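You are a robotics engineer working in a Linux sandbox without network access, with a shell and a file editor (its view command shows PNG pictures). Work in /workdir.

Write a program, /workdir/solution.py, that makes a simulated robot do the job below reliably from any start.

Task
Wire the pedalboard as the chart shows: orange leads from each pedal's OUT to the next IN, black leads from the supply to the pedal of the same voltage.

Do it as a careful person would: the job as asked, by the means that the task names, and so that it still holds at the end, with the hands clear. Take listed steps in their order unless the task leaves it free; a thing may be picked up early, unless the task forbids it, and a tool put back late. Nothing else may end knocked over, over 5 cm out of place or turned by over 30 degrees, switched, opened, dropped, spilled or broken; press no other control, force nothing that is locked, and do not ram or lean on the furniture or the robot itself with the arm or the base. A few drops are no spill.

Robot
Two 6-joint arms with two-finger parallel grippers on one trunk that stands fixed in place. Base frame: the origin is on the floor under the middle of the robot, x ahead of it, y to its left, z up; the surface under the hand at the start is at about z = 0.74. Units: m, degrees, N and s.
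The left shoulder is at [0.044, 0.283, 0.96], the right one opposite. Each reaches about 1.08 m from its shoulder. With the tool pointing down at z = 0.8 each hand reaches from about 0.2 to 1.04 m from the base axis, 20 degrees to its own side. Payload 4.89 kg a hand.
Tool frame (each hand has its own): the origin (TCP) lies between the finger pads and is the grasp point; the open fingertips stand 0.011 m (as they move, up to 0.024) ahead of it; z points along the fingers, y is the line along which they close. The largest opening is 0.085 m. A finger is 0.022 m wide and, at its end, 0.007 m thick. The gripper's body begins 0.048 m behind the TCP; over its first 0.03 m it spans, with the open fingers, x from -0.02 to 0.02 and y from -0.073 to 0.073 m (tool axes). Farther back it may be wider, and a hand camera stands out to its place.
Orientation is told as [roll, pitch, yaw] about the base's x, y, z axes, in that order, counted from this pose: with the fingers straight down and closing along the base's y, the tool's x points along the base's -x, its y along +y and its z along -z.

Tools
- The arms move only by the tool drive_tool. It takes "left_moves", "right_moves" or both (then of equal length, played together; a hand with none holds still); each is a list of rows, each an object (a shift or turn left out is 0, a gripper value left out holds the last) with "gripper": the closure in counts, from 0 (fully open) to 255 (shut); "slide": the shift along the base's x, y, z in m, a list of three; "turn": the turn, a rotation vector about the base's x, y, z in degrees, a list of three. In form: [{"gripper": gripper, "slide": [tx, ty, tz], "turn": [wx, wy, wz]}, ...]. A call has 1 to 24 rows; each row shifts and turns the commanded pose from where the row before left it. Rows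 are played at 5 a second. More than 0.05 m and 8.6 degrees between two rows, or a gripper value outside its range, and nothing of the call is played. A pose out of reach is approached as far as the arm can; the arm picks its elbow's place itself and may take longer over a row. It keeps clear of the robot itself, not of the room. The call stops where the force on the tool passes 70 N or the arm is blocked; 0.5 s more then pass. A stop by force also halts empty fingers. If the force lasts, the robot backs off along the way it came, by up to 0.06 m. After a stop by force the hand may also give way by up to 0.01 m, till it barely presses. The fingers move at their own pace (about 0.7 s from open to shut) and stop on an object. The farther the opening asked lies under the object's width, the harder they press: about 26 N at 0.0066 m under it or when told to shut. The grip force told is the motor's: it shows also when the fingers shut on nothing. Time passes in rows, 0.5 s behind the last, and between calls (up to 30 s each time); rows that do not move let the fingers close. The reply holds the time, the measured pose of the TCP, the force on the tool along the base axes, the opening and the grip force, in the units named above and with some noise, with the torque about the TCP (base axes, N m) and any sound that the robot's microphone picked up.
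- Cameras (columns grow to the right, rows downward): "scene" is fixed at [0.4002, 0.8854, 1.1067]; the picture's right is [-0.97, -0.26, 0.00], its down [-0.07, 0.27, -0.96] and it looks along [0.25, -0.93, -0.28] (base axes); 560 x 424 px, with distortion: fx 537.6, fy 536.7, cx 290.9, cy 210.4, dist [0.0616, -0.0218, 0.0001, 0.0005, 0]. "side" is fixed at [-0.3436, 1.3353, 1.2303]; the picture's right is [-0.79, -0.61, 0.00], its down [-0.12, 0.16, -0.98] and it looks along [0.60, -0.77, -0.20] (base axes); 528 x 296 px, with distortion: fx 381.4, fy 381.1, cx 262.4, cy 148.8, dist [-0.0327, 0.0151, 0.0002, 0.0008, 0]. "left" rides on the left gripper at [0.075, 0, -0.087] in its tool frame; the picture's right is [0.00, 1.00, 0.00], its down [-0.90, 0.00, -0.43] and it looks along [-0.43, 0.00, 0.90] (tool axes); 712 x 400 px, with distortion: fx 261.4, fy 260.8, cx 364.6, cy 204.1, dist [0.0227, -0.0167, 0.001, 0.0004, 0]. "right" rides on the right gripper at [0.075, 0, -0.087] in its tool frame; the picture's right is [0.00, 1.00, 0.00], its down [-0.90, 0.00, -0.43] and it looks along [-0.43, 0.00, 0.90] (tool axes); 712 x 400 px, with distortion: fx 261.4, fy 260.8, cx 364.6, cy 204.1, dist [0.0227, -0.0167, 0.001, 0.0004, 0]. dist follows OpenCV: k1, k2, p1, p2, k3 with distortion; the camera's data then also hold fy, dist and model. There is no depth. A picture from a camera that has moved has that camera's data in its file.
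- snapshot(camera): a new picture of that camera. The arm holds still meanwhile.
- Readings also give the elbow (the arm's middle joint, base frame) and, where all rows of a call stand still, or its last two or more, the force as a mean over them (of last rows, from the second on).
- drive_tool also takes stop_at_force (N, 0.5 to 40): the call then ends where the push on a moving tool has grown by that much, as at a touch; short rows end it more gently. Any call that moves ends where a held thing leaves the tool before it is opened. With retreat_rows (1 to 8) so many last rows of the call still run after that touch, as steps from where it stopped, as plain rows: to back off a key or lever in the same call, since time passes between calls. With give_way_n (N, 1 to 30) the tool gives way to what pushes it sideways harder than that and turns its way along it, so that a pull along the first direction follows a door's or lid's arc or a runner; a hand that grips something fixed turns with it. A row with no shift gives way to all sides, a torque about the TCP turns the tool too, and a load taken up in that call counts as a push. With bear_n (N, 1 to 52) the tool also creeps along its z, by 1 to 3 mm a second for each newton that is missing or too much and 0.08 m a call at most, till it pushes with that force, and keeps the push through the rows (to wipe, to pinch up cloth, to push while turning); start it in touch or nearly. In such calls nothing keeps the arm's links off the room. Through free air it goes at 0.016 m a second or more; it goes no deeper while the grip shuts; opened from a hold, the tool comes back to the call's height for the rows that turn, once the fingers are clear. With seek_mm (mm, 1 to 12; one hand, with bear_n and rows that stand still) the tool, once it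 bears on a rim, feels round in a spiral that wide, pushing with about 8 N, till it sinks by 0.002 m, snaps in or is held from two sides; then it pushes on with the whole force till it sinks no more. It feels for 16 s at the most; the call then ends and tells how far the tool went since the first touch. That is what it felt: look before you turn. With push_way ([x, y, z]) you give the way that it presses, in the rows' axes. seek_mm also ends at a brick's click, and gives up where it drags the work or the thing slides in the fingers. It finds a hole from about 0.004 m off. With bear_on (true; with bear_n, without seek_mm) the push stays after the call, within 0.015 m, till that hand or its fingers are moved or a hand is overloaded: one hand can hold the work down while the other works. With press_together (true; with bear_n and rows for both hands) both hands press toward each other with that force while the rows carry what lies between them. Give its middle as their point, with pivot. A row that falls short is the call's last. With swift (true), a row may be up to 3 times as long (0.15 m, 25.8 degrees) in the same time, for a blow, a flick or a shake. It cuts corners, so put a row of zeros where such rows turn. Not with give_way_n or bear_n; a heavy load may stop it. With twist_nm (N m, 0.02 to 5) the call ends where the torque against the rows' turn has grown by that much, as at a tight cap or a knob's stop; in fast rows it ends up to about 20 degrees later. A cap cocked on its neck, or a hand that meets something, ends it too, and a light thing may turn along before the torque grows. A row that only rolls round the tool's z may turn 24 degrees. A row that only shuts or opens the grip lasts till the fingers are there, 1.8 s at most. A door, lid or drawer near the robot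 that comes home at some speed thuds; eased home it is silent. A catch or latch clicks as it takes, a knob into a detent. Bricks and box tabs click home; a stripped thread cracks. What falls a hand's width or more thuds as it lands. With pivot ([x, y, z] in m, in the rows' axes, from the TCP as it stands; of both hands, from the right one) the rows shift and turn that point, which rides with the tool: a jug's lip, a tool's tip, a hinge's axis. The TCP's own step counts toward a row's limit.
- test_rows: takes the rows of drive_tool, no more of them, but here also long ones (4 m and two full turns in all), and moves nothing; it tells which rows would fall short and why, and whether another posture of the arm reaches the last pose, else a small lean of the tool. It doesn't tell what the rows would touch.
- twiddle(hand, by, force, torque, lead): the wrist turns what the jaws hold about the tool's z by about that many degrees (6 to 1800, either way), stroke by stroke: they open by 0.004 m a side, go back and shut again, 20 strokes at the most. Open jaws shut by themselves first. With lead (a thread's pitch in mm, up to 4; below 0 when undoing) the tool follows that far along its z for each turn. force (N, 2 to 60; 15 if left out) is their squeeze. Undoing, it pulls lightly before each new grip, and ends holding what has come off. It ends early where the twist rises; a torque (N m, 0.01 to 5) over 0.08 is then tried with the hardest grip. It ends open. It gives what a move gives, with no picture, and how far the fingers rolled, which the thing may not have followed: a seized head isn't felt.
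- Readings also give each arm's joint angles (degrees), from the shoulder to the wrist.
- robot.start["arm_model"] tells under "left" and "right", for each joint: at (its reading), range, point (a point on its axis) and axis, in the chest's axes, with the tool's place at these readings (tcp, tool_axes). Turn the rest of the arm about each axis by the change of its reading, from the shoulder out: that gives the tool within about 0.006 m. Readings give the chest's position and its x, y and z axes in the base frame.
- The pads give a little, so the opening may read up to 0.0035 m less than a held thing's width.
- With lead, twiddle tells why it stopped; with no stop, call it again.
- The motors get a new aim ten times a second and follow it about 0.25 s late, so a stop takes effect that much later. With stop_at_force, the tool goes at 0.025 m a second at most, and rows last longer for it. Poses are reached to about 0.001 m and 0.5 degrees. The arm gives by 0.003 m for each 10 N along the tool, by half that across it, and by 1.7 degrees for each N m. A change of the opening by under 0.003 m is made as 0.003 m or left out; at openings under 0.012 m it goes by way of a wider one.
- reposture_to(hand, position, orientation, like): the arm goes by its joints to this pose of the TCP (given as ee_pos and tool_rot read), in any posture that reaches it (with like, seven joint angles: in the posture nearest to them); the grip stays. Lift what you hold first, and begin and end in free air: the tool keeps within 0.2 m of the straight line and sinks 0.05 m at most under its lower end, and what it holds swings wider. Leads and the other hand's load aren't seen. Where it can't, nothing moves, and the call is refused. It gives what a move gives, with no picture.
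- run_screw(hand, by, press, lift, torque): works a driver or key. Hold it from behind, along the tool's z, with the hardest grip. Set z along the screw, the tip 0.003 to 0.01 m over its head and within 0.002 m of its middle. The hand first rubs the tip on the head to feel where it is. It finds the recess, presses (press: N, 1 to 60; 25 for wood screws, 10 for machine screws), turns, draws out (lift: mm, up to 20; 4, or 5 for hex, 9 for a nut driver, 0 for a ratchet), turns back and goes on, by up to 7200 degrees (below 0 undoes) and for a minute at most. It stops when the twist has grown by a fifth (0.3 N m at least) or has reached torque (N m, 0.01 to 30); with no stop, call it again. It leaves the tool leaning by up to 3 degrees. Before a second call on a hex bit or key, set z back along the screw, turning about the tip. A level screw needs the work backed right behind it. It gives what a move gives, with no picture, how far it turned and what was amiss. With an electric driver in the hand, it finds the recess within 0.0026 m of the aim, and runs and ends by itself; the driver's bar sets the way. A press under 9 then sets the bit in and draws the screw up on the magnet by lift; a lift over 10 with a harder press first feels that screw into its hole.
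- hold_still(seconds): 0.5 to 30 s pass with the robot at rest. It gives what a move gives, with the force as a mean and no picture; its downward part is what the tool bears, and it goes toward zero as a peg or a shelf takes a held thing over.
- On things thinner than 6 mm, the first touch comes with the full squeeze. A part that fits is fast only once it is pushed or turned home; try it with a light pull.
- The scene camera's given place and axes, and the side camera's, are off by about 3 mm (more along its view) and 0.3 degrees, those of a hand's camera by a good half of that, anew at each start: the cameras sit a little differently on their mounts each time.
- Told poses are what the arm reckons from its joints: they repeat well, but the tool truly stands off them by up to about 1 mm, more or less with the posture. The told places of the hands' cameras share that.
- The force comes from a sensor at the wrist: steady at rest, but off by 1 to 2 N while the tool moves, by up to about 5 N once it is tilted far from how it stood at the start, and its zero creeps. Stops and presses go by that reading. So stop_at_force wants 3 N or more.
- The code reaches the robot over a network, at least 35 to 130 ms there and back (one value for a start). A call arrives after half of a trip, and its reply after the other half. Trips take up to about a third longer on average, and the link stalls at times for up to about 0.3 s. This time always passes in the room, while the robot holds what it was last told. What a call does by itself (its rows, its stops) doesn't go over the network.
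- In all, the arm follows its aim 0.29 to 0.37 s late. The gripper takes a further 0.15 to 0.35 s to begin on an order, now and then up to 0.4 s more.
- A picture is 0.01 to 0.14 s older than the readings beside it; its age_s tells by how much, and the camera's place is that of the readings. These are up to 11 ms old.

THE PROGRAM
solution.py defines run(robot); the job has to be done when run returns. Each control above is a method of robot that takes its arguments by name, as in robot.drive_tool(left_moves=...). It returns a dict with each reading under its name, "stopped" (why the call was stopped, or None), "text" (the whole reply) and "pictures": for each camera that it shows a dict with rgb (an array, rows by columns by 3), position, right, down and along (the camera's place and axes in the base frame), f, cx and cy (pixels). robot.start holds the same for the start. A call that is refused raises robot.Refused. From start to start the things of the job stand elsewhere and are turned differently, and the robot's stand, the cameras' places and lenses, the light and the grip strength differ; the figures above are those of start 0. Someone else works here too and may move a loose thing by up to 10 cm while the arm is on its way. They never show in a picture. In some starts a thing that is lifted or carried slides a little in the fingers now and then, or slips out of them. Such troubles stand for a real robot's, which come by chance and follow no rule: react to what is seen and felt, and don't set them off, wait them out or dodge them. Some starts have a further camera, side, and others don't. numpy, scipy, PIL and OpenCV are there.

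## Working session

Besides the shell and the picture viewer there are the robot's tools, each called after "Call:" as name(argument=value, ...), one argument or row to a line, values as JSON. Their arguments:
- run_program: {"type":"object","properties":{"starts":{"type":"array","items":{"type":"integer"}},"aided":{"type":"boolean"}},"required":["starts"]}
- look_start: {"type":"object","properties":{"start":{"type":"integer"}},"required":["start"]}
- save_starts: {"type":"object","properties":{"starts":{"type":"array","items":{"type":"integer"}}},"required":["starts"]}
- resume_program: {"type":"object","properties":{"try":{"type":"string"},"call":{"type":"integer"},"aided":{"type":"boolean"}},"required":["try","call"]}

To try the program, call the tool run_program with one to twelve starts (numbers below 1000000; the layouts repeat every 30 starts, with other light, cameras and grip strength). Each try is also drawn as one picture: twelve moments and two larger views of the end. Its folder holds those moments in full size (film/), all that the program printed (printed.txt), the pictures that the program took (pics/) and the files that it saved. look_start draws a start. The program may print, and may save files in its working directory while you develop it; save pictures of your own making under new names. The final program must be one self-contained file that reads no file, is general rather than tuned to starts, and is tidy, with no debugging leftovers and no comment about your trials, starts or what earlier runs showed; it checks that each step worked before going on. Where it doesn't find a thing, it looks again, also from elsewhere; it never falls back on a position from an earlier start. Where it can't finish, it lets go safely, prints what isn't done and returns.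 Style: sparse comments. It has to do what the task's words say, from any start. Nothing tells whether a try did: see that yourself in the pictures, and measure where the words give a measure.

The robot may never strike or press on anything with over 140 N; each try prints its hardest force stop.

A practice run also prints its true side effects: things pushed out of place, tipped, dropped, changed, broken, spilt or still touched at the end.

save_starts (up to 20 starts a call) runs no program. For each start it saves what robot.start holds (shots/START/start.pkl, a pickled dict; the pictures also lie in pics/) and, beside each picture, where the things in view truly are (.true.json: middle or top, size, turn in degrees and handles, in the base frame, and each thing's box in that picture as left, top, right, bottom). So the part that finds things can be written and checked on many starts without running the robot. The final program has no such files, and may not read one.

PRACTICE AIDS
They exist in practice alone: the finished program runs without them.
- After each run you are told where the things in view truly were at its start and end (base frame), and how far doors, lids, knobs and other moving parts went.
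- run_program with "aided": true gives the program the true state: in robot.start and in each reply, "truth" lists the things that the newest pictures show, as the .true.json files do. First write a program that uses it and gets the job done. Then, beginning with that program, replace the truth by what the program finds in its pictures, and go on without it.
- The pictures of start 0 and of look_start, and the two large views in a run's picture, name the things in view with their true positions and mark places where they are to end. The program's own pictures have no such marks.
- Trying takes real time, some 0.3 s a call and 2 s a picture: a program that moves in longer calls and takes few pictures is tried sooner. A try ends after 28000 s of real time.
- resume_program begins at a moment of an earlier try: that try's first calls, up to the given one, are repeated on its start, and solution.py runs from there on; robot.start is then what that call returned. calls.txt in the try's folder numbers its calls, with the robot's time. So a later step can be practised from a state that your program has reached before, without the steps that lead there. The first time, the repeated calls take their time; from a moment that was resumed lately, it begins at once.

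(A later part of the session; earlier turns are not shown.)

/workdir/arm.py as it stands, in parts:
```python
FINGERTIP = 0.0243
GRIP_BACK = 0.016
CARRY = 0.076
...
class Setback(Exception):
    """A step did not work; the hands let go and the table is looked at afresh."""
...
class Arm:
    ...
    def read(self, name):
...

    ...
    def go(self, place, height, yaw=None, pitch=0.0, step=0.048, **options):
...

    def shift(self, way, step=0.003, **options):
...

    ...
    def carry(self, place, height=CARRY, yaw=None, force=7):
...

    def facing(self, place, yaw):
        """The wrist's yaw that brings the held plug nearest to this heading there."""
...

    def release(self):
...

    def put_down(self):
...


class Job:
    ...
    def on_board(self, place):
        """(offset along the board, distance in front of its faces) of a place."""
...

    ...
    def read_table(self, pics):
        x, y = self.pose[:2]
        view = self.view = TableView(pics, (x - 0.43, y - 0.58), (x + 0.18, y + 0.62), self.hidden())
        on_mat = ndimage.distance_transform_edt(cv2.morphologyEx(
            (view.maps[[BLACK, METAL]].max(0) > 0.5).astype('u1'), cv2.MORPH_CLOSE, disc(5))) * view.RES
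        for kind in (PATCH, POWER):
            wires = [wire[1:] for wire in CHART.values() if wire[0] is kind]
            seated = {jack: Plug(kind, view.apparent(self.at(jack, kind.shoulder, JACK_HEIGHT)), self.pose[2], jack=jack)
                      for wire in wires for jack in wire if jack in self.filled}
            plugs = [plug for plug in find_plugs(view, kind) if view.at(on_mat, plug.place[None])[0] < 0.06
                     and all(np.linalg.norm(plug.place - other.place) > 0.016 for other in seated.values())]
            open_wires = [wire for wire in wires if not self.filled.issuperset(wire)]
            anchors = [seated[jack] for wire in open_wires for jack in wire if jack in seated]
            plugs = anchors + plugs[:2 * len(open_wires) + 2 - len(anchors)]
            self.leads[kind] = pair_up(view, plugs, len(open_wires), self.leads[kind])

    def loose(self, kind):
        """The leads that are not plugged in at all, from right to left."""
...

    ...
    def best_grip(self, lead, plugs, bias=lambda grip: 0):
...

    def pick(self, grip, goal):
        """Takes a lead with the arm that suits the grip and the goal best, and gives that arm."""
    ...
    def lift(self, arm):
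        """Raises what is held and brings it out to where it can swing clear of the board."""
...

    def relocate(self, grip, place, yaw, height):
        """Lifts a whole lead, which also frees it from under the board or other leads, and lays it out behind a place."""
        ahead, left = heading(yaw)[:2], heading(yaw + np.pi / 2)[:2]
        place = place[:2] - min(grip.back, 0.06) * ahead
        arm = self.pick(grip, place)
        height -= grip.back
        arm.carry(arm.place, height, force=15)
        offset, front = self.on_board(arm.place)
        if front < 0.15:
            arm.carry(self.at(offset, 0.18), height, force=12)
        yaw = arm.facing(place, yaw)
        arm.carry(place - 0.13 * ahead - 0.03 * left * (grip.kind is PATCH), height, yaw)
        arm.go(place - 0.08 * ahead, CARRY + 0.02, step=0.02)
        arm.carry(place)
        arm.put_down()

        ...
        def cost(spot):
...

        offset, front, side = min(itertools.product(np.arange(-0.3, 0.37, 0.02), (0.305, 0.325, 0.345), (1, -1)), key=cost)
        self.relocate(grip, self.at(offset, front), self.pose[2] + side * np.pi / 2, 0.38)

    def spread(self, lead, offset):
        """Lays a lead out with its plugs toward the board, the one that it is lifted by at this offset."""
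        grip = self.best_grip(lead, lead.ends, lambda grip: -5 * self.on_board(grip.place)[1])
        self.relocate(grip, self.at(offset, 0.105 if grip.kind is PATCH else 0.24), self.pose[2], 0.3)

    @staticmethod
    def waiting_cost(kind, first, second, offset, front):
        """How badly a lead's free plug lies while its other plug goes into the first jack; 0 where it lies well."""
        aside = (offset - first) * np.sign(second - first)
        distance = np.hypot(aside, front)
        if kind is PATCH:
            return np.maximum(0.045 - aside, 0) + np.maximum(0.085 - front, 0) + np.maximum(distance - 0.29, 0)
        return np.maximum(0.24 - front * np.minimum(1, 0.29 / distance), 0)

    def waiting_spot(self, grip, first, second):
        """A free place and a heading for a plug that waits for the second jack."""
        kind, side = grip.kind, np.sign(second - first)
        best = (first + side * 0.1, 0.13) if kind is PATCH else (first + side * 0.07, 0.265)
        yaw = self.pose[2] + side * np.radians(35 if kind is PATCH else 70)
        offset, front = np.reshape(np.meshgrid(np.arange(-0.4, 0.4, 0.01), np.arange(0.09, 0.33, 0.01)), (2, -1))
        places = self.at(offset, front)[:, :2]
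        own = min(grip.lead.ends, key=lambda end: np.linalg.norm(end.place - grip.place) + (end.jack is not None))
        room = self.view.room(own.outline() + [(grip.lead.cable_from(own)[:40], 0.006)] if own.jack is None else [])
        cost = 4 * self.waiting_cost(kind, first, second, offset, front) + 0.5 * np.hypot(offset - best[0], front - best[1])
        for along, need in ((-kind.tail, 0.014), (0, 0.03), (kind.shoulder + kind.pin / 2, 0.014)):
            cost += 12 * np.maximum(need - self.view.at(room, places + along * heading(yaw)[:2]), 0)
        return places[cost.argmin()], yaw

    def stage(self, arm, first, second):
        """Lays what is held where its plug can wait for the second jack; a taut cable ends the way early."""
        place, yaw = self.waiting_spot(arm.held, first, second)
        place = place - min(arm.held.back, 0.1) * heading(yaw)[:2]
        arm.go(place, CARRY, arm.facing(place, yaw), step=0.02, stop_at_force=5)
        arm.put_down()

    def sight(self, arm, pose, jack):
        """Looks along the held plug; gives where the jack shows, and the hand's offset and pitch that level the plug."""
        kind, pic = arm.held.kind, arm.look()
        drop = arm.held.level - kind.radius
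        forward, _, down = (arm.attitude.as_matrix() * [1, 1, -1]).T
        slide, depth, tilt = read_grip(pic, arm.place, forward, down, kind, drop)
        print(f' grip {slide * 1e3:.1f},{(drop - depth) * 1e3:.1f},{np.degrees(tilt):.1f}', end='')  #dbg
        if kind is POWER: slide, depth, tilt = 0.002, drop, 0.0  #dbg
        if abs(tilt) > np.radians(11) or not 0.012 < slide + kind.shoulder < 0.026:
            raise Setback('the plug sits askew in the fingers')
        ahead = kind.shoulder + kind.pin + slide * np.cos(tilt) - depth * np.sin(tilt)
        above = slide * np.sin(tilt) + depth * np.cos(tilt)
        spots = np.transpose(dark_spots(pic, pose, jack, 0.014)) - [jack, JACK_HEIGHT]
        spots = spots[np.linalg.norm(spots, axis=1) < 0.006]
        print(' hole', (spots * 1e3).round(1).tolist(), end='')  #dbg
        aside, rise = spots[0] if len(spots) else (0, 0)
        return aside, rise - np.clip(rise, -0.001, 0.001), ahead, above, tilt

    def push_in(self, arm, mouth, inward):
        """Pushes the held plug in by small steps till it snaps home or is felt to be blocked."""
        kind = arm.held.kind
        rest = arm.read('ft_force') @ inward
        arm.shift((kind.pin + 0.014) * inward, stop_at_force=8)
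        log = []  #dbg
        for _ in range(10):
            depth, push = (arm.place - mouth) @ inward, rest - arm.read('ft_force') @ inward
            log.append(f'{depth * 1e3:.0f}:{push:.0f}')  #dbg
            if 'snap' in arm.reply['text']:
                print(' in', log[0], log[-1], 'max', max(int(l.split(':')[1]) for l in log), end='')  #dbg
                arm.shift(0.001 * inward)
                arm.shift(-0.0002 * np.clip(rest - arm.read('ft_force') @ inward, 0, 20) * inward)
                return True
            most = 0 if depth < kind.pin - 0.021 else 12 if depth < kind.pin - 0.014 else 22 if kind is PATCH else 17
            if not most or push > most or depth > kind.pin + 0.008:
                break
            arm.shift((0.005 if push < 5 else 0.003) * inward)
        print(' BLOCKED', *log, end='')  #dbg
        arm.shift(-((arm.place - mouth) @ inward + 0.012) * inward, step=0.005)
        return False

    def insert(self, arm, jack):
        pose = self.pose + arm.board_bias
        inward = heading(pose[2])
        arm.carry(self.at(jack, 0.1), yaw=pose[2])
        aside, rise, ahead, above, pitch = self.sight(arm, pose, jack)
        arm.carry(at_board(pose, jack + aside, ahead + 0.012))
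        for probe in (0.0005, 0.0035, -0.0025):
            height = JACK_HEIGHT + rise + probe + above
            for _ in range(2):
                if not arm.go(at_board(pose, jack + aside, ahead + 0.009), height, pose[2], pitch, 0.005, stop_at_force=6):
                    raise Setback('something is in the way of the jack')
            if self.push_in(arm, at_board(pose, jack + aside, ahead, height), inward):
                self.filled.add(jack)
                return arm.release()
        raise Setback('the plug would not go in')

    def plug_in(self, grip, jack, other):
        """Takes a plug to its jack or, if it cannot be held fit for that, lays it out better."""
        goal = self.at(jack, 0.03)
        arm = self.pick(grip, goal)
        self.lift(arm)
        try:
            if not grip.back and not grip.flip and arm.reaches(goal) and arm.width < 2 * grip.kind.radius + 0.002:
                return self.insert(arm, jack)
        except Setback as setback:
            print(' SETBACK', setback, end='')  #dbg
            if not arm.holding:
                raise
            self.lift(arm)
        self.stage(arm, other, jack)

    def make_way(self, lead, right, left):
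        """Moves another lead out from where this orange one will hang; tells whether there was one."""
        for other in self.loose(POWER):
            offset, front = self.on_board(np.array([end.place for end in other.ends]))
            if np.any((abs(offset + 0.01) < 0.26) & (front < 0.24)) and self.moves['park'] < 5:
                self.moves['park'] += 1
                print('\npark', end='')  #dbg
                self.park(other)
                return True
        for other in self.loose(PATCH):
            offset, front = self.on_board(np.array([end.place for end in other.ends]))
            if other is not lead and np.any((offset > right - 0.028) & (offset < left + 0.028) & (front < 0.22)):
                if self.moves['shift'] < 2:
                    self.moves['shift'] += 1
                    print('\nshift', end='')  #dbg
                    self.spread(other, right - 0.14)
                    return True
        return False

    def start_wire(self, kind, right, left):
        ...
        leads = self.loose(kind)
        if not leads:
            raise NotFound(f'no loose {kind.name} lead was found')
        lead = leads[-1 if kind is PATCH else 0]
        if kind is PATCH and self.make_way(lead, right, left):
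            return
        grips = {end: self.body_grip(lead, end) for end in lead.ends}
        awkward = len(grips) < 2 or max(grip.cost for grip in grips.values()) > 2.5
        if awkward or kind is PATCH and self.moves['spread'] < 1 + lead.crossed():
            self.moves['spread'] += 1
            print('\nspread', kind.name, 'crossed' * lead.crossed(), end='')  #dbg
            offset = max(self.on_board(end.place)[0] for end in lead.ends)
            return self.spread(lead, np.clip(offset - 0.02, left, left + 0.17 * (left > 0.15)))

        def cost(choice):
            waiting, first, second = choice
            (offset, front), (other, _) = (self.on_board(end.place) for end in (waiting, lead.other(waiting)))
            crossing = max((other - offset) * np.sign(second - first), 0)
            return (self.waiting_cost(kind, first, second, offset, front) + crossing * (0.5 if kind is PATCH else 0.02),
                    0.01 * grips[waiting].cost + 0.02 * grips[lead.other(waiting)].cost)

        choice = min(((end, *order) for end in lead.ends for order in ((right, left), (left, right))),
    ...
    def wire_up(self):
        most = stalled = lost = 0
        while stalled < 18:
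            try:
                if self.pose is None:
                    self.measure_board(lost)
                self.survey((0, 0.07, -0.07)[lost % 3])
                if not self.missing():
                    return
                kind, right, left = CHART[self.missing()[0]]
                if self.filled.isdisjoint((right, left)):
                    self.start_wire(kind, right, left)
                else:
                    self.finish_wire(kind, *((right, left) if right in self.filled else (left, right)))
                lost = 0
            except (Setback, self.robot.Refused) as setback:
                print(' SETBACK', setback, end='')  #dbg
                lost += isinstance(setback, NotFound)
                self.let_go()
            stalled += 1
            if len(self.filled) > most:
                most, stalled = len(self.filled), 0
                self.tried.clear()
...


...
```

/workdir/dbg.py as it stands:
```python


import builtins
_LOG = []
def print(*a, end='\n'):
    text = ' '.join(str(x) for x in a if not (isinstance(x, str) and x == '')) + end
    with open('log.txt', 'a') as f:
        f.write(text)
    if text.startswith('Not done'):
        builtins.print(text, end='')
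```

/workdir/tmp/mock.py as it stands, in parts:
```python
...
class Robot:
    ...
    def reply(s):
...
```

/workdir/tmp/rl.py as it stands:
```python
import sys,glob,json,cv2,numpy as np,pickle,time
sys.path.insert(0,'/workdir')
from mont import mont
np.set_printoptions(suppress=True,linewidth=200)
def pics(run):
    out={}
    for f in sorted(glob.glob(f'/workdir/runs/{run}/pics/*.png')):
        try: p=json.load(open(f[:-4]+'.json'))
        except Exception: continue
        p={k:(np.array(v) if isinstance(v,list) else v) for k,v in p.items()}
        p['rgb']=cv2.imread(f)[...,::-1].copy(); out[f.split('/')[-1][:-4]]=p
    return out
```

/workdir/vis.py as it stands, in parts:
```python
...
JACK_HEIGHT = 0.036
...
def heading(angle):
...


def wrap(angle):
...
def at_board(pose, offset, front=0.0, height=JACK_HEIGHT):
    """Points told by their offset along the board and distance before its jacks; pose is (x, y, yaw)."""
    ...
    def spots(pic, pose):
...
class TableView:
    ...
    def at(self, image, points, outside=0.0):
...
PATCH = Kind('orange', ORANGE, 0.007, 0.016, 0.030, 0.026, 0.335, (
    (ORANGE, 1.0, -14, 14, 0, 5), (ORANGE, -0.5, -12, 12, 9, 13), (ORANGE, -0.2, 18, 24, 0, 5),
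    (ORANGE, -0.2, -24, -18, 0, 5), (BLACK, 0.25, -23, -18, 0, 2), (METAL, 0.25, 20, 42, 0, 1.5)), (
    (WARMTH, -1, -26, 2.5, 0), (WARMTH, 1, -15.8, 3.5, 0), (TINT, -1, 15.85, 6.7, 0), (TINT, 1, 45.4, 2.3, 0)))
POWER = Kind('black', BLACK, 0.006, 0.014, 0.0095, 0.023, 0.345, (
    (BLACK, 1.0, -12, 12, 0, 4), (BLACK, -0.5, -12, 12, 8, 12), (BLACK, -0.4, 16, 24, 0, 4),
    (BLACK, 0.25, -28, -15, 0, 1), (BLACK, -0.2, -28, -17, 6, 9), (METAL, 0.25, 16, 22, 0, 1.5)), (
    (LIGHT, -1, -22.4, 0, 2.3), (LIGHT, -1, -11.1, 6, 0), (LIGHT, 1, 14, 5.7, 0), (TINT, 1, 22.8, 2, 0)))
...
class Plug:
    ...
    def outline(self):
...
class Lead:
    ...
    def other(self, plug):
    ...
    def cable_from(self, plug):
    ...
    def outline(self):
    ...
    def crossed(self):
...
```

```bash
cd /workdir && sed -i 's/for f in sorted(glob.glob(f.\/workdir\/runs\/{run}\/pics\/\*.png.)):/for f in sorted(glob.glob(f"\/workdir\/runs\/{run}\/pics\/*.png"),key=lambda f:(int(f.split("\/")[-1].split("_")[0]),f)):/' tmp/rl.py && grep -n "sorted" tmp/rl.py && python3 - <<'E'
a=open('arm.py').read()
def rep(s,x,y):
    assert s.count(x)==1,(s.count(x),x)
    return s.replace(x,y)
def between(s,x,y,new):
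    i=s.index(x); j=s.index(y,i)
    return s[:i]+new+s[j:]
a=between(a,"        on_mat = ndimage","        for kind in (PATCH, POWER):\n            wires","        wood_around = cv2.blur(view.wood, (140, 140))\n")
a=rep(a,"if view.at(on_mat, plug.place[None])[0] < 0.06","if view.at(wood_around, plug.place[None])[0] > 0.15")
a=between(a,"    def relocate(self","    @staticmethod\n    def waiting_cost",'''    def pinch(self, lead, place):
        """Where a lead's cable, followed from this place, runs under the board; None if it does not."""
        offset, front = self.on_board(lead.cable)
        under = np.flatnonzero((abs(offset - 0.006) < 0.26) & (front < 0.009))
        start = np.linalg.norm(lead.cable - place, axis=1).argmin()
        return lead.cable[under[abs(under - start).argmin()]] if len(under) else None

    def spread(self, lead, offset):
        """Lifts a whole orange lead free and lays it out open, the plug that it is lifted by facing the board here."""
        grip = self.best_grip(lead, lead.ends, lambda grip: -5 * self.on_board(grip.place)[1])
        back = min(grip.back, 0.06)
        arm = self.pick(grip, self.at(offset, 0.105))
        height, pinch = 0.3 - grip.back, self.pinch(lead, grip.place)
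        if pinch is not None:
            # Pulled sideways, a cable that the board stands on would drag the board along.
            print(' pinch', (np.array(self.on_board(pinch)) * 100).round(), end='')  #dbg
            way = grip.place - pinch
            arm.carry(pinch + 0.035 * way / max(np.linalg.norm(way), 0.035), 0.115, force=20)
        arm.carry(arm.place, height, force=15 if pinch is None else 25)
        aside, front = self.on_board(arm.place)
        if front < 0.15:
            arm.carry(self.at(aside, 0.18), height, force=10)
        place = self.at(offset, 0.105 + back)
        arm.carry(self.at(offset - 0.03, 0.235 + back), height, arm.facing(place, self.pose[2]))
        arm.go(self.at(offset, 0.185 + back), CARRY + 0.02, step=0.02)
        arm.carry(place)
        arm.put_down()

    def lay(self, arm, turn, cost):
        """Lays what is held, turned so from the board's heading, on the free spot of least cost(offset, front)."""
        grip, yaw = arm.held, self.pose[2] + turn
        kind = grip.kind
        offset, front = np.reshape(np.meshgrid(np.arange(-0.4, 0.42, 0.01), np.arange(0.09, 0.345, 0.01)), (2, -1))
        places = self.at(offset, front)[:, :2]
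        own = min(grip.lead.ends, key=lambda end: np.linalg.norm(end.place - grip.place) + (end.jack is not None))
        room = self.view.room(own.outline() + [(grip.lead.cable_from(own)[:30], 0.006)] if own.jack is None else [])
        total = cost(offset, front)
        for along, need in ((-kind.tail, 0.014), (0, 0.03), (kind.shoulder + kind.pin / 2, 0.014)):
            total += 12 * np.maximum(need - self.view.at(room, places + along * heading(yaw)[:2]), 0)
        place = places[total.argmin()] - min(grip.back, 0.08) * heading(yaw)[:2]
        print(' ->', (np.array(self.on_board(place)) * 100).round(), end='')  #dbg
        if not arm.go(place, CARRY, arm.facing(place, yaw), step=0.02, stop_at_force=4): print(' taut', end='')  #dbg
        arm.go(place, CARRY, arm.facing(place, yaw), step=0.02, stop_at_force=4)  #real
        arm.put_down()

    def sideways(self, arm, side):
        """A turn that lays a held black plug along the board without twisting its thin cable."""
        turn = wrap(arm.yaw - arm.held.flip - self.pose[2])
        return np.clip(turn, -1.75, 1.75) if abs(turn) > 0.7 else 1.2 * side

    def park(self, grip):
        """Moves a black plug to a free spot beyond where the orange leads hang."""
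        self.moves['park'] += 1
        print('\\npark', end='')  #dbg
        aside, ahead = self.on_board(grip.place + min(grip.back, 0.08) * heading(grip.yaw)[:2])
        arm = self.pick(grip, self.at(aside, 0.3))
        self.lift(arm)
        self.lay(arm, self.sideways(arm, 1), lambda offset, front: (
            0.8 * abs(offset - aside) + abs(front - 0.32) + 3 * np.maximum(0.27 - front, 0)
            + 4 * np.maximum(0.06 - np.hypot(offset - aside, front - ahead), 0)))

''')
a=between(a,"    def waiting_spot(self","    def sight(self",'''    def stage(self, arm, first, second):
        """Lays what is held where its plug can wait for the second jack."""
        kind, side = arm.held.kind, np.sign(second - first)
        turn, aside, ahead = (0.6 * side, 0.1, 0.13) if kind is PATCH else (self.sideways(arm, side), 0.07, 0.27)
        self.lay(arm, turn, lambda offset, front: (4 * self.waiting_cost(kind, first, second, offset, front)
                                                   + 0.5 * np.hypot(offset - first - side * aside, front - ahead)))

''')
a=rep(a,"        if kind is POWER: slide, depth, tilt = 0.002, drop, 0.0  #dbg\n","")
a=rep(a,"if abs(tilt) > np.radians(11) or not 0.012 < slide + kind.shoulder < 0.026:","if not (-15 < np.degrees(tilt) < 9 and 0.011 < slide + kind.shoulder < 0.026):")
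a=rep(a,"""        aside, rise = spots[0] if len(spots) else (0, 0)
        return aside, rise - np.clip(rise, -0.001, 0.001), ahead, above, tilt""","""        aside, rise = spots[0] if len(spots) else (0, 0)
        return aside, ahead, above + 0.5 * rise, tilt""")
a=between(a,"    def push_in(self","    def plug_in(self",'''    def push_in(self, arm, mouth, inward):
        """Pushes the held plug in by small steps, yielding sideways, till it snaps home or is felt to be blocked."""
        kind = arm.held.kind
        rest = arm.read('ft_force')
        arm.shift((kind.pin + 0.014) * inward, stop_at_force=8)
        log = []  #dbg
        for _ in range(10):
            depth, force = (arm.place - mouth) @ inward, arm.read('ft_force') - rest
            push = -force @ inward
            log.append(f'{depth * 1e3:.0f}:{push:.0f}')  #dbg
            if 'snap' in arm.reply['text']:
                print(' in', log[0], log[-1], 'max', max(int(l.split(':')[1]) for l in log), end='')  #dbg
                arm.shift(0.001 * inward)
                arm.shift(-0.0002 * np.clip((rest - arm.read('ft_force')) @ inward, 0, 20) * inward)
                print(' F', (arm.read('ft_force') - rest).round(1), 'at', ((arm.place - mouth)[1:] * 1e3 - [inward[1] * depth * 1e3, 0]).round(1), end='')  #dbg
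                return True
            most = 17 if kind is POWER else np.interp(depth, (0.002, 0.004, 0.014, 0.017), (-9, 9, 12, 22))
            if push > most or depth > kind.pin + 0.008:
                break
            across = np.clip((force + push * inward) * [0.0001, 0.0001, 0.0002], -0.001, 0.001)
            arm.shift((0.005 if push < 5 and depth > 0.01 else 0.003) * inward + across)
        print(' BLOCKED', *log, 'F', force.round(), end='')  #dbg
        arm.shift(-((arm.place - mouth) @ inward + 0.012) * inward, step=0.005, stop_at_force=25)
        return False

    def insert(self, arm, jack):
        pose = self.pose + arm.board_bias
        inward = heading(pose[2])
        for probe in (0.001, 0.003, -0.001):
            self.lift(arm)
            arm.carry(self.at(jack, 0.1), yaw=pose[2])
            aside, ahead, above, pitch = self.sight(arm, pose, jack)
            arm.carry(at_board(pose, jack + aside, ahead + 0.012))
            height = JACK_HEIGHT + probe + above
            for _ in range(2):
                if not arm.go(at_board(pose, jack + aside, ahead + 0.009), height, pose[2], pitch, 0.005, stop_at_force=6):
                    raise Setback('something is in the way of the jack')
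            if self.push_in(arm, at_board(pose, jack + aside, ahead, height), inward):
                self.filled.add(jack)
                return arm.release()
        raise Setback('the plug would not go in')

''')
a=rep(a,"""        arm = self.pick(grip, goal)
        self.lift(arm)
        try:""","""        arm = self.pick(grip, goal)
        try:""")
a=rep(a,"""                raise
            self.lift(arm)
        self.stage(arm, other, jack)""","""                raise
        self.lift(arm)
        self.stage(arm, other, jack)""")
a=between(a,"        for other in self.loose(POWER):\n            offset, front","        for other in self.loose(PATCH):",'''        near = [self.best_grip(other, [end]) for other in self.loose(POWER) for end in other.ends
                if self.on_board(end.place)[1] < 0.245]
        if near and self.moves['park'] < 10:
            self.park(min(near, key=lambda grip: grip.cost // 1 - self.on_board(grip.place)[1]))
            return True
''')
a=between(a,"        if awkward or kind is PATCH and","        def cost(choice)",'''        if kind is POWER and awkward:
            return self.park(self.best_grip(lead, lead.ends if len(grips) == 2 else [None]))
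        if kind is PATCH and (awkward or self.moves['spread'] < 1 + lead.crossed()
                              or self.pinch(lead, lead.ends[0].place) is not None):
            self.moves['spread'] += 1
            print('\\nspread', 'crossed' * lead.crossed(), end='')  #dbg
            offset = max(self.on_board(end.place)[0] for end in lead.ends)
            return self.spread(lead, np.clip(offset - 0.02, left, left + 0.17 * (left > 0.15)))

''')
a=rep(a,"""                    0.01 * grips[waiting].cost + 0.02 * grips[lead.other(waiting)].cost)""",
"""                    0.01 * grips[waiting].cost + 0.02 * grips[lead.other(waiting)].cost
                    + (0.004 * (first > second) - 0.1 * front) * (kind is POWER))""")
a=rep(a,"+ crossing * (0.5 if kind is PATCH else 0.02),","+ 0.5 * crossing * (kind is PATCH),")
a=rep(a,"while stalled < 18:","while stalled < 24:")
open('arm.py','w').write(a)
E
cat > build.sh <<'E'
#!/bin/bash
cd /workdir
if [ "$1" = final ]; then cat vis.py arm.py | grep -v '#dbg' | sed 's/  #real$//' > solution.py; else cat vis.py arm.py $1 | grep -v '#real$' > solution.py; fi
python3 -m pyflakes solution.py 2>/dev/null || python3 -c "import ast;ast.parse(open('solution.py').read())"
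E
./build.sh dbg.py; cat tmp/mock.py | head -60; sed -n '/def start_wire/,/def finish_wire/p' arm.py
```

```text
7:    for f in sorted(glob.glob(f"/workdir/runs/{run}/pics/*.png"),key=lambda f:(int(f.split("/")[-1].split("_")[0]),f)):
import sys,pickle,random
sys.path.insert(0,'/workdir/tmp')
from rl import *
from scipy.spatial.transform import Rotation as R
import solution as S
run=sys.argv[1]; P=pics(run)
start=pickle.load(open(f'/workdir/shots/{int(run.split("start")[1])%30}/start.pkl','rb'))
keys=[k for k in P if not k.startswith('000') and ('left' in k or 'right' in k)]
class Robot:
    class Refused(Exception): pass
    def __init__(s):
        s.start=start; s.p={a:np.array(start[a+'_ee_pos']) for a in('left','right')}; s.r={a:R.identity() for a in s.p}; s.w={a:0.085 for a in s.p}; s.t=0; s.n=0
    def reply(s):
        d={'stopped':None,'text':'heard: snap' if random.random()<0.3 else ''}
        for a in s.p:
            d.update({a+'_ee_pos':s.p[a].tolist(),a+'_tool_rot':s.r[a].as_euler('xyz',degrees=True).tolist(),a+'_ft_force':[0,0,0],a+'_grip_width':s.w[a]})
        return d
    def drive_tool(s,left_moves=None,right_moves=None,**k):
        s.n+=1
        for a,rows in (('left',left_moves),('right',right_moves)):
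            assert rows is None or 1<=len(rows)<=24
            for r in rows or []:
                sl=np.array(r.get('slide',[0,0,0])); tu=np.array(r.get('turn',[0,0,0]))
                assert np.linalg.norm(sl)<=0.05 and np.linalg.norm(tu)<=8.6,(sl,tu)
                s.p[a]=s.p[a]+sl; s.r[a]=R.from_rotvec(tu,degrees=True)*s.r[a]
                if 'gripper' in r: s.w[a]=0.013 if r['gripper']==255 else 0.022
        return s.reply()
    def snapshot(s,camera):
        pos=s.p[camera]+s.r[camera].apply([-0.075,0,0.087])
        s.t+=float(sys.argv[2])
        k=min((k for k in keys if camera in k),key=lambda k:np.linalg.norm(P[k]['position']-pos)+0.0002*abs(keys.index(k)-s.t))
        if np.linalg.norm(P[k]['position']-pos)>0.03 and pos[2]<1.0:
            k=min((k for k in keys if camera in k and P[k]['position'][2]>1.1),key=lambda k:np.linalg.norm(P[k]['position']-pos)+0.002*abs(keys.index(k)-s.t))
        return {'pictures':{camera:P[k]}}
random.seed(1)
r=Robot(); S.run(r); print(r.n)
    def start_wire(self, kind, right, left):
        """Makes the next move toward having a loose lead's first plug in."""
        leads = self.loose(kind)
        if not leads:
            raise NotFound(f'no loose {kind.name} lead was found')
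        lead = leads[-1 if kind is PATCH else 0]
        if kind is PATCH and self.make_way(lead, right, left):
            return
        grips = {end: self.body_grip(lead, end) for end in lead.ends}
        awkward = len(grips) < 2 or max(grip.cost for grip in grips.values()) > 2.5
        if kind is POWER and awkward:
            return self.park(self.best_grip(lead, lead.ends if len(grips) == 2 else [None]))
        if kind is PATCH and (awkward or self.moves['spread'] < 1 + lead.crossed()
                              or self.pinch(lead, lead.ends[0].place) is not None):
            self.moves['spread'] += 1
            print('\nspread', 'crossed' * lead.crossed(), end='')  #dbg
            offset = max(self.on_board(end.place)[0] for end in lead.ends)
            return self.spread(lead, np.clip(offset - 0.02, left, left + 0.17 * (left > 0.15)))

        def cost(choice):
            waiting, first, second = choice
            (offset, front), (other, _) = (self.on_board(end.place) for end in (waiting, lead.other(waiting)))
            crossing = max((other - offset) * np.sign(second - first), 0)
            return (self.waiting_cost(kind, first, second, offset, front) + 0.5 * crossing * (kind is PATCH),
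                    0.01 * grips[waiting].cost + 0.02 * grips[lead.other(waiting)].cost
                    + (0.004 * (first > second) - 0.1 * front) * (kind is POWER))

        choice = min(((end, *order) for end in lead.ends for order in ((right, left), (left, right))),
                     key=lambda choice: sum(cost(choice)))
        waiting, first, second = choice
        if cost(choice)[0] < 0.015 or self.moves['stage'] > 2:
            print(f'\nfirst {first:.3f}', (np.array(self.on_board(waiting.place)) * 100).round(), end='')  #dbg
            return self.plug_in(grips[lead.other(waiting)], first, second)
        self.moves['stage'] += 1
        print('\nstage', end='')  #dbg
        arm = self.pick(grips[waiting], self.at(second, 0.2))
        self.lift(arm)
        self.stage(arm, first, second)

    def finish_wire(self, kind, first, second):
```

```bash
cd /workdir && python3 - <<'E'
a=open('arm.py').read()
def rep(s,x,y):
    assert s.count(x)==1,(s.count(x),x)
    return s.replace(x,y)
a=rep(a,"GRIP_BACK = 0.016","GRIP_BACK = 0.017")
a=a.replace("step=0.02, stop_at_force=4)","step=0.02, stop_at_force=5)")
a=rep(a,"        lead = leads[-1 if kind is PATCH else 0]\n","        lead = leads[-1 if kind is PATCH else self.moves['park'] // 3 % len(leads)]\n")
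a=rep(a,"""        if kind is POWER and awkward:
            return self.park(self.best_grip(lead, lead.ends if len(grips) == 2 else [None]))
        if kind is PATCH and (awkward or self.moves['spread'] < 1 + lead.crossed()
                              or self.pinch(lead, lead.ends[0].place) is not None):
""","""        if kind is POWER and awkward:
            if self.moves['park'] % 3 < 2:
                self.moves['park'] += 1
                return self.park(self.best_grip(lead, lead.ends if len(grips) == 2 else [None]))
            self.moves['park'] += 1
            print('\\nblind first', end='')  #dbg
            return self.plug_in(self.best_grip(lead, lead.ends), right, left)
        pinched = self.pinch(lead, lead.ends[0].place) is not None
        if kind is PATCH and (awkward or self.moves['spread'] < 1 + max(lead.crossed(), 3 * pinched)):
""")
a=rep(a,"""        self.moves['park'] += 1
        print('\\npark', end='')""","""        print('\\npark', end='')""")
a=rep(a,"""            self.park(min(near,""","""            self.moves['park'] += 1
            self.park(min(near,""")
open('arm.py','w').write(a)
E
./build.sh dbg.py; rm -f log.txt; timeout 500 python3 tmp/mock.py 015_start30 1.0 | tail -5; cut -c1-160 log.txt | head -30; rm -f log.txt
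```

```text
Not done: ECHO OUT to AMP IN
Not done: SUPPLY to ECHO
Not done: SUPPLY to CHORUS
Not done: SUPPLY to FUZZ
417
[ 0.735   0.0325 -0.0385] [ 0.734   0.0312 -0.0397] (18, 17) [[-0.0012, -0.0007, 0.0014], [0.0017, -0.0005, 0.0006]]

park l@17,22,55 c0.0 -> [17. 32.]
park l@17,22,54 c0.7 -> [17. 32.]
park SETBACK the lead is no longer there
park SETBACK the lead is no longer there
spread l@34,3,88 c0.0 w13.0 pinch [26.  1.]
first 0.137 [30. 10.] l@22,20,-54 c0.0 w13.0 grip 0.3,0.0,0.3 hole [[0.4, -0.8]] BLOCKED 35:0 40:0 F [0. 0. 0.] grip 0.3,0.0,0.3 hole [[0.4, -0.8]] in 35:0 40:0
second 0.181 l@30,10,61 c0.0 w13.0 grip -3.3,0.2,-0.6 hole [[0.4, -0.4]] BLOCKED 35:0 40:0 F [0. 0. 0.] grip -3.3,0.2,-0.6 hole [[0.4, -0.4]] BLOCKED 35:0 40:0 
spread l@19,21,82 c0.3 w13.0
spread crossed l@8,11,0 c0.0 w13.0
spread crossed l@5,13,36 c0.3 w13.0
first -0.075 [ 5. 13.] l@3,5,-18 c0.0 w13.0 grip -2.2,0.0,0.3 hole [[0.4, -1.2]] BLOCKED 35:0 40:0 F [0. 0. 0.] grip -2.2,0.0,0.3 hole [[0.4, -1.2]] in 35:0 35:
second 0.075 SETBACK the lead is no longer there
second 0.075 l@5,8,10 c1.2 cable0.07 w13.0 -> [-2. 17.]
second 0.075 SETBACK the lead is no longer there
second 0.075 l@3,15,29 c1.4 cable0.15 w13.0 -> [-3. 20.]
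second 0.075 l@2,17,38 c1.5 cable0.17 w13.0 -> [-4. 18.]
second 0.075 SETBACK the free plug was not seen
second 0.075 l@1,18,58 c1.5 cable0.18 w13.0 -> [-4. 21.]
second 0.075 l@5,12,15 c1.6 cable0.11 w13.0 -> [-4. 21.]
second 0.075 SETBACK the lead is no longer there
second 0.075 SETBACK the lead is no longer there
second 0.075 l@5,8,16 c2.2 cable0.07 w13.0 -> [ 2. 14.]
second 0.075 l@5,14,-1 c2.2 cable0.13 w13.0 -> [ 1. 16.]
second 0.075 SETBACK the lead is no longer there
second 0.075 SETBACK the lead is no longer there
second 0.075 SETBACK the lead is no longer there
second 0.075 SETBACK the lead is no longer there
second 0.075 l@3,15,26 c3.1 cable0.15 w13.0 -> [ 1. 28.]
```

```bash
cd /workdir && python3 - <<'E'
a=open('arm.py').read()
def rep(s,x,y):
    assert s.count(x)==1,(s.count(x),x)
    return s.replace(x,y)
a=rep(a,"""        near = [self.best_grip(other, [end]) for other in self.loose(POWER) for end in other.ends
                if self.on_board(end.place)[1] < 0.245]
""","""        near = [(other, [end]) for other in self.loose(POWER) for end in other.ends if self.on_board(end.place)[1] < 0.245]
""")
a=rep(a,"""            self.park(min(near, key=lambda grip: grip.cost // 1 - self.on_board(grip.place)[1]))
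""","""            grips = itertools.starmap(self.best_grip, near)
            self.park(min(grips, key=lambda grip: grip.cost // 1 - self.on_board(grip.place)[1]))
""")
open('arm.py','w').write(a)
E
./build.sh dbg.py
```

```text
(no output)
```

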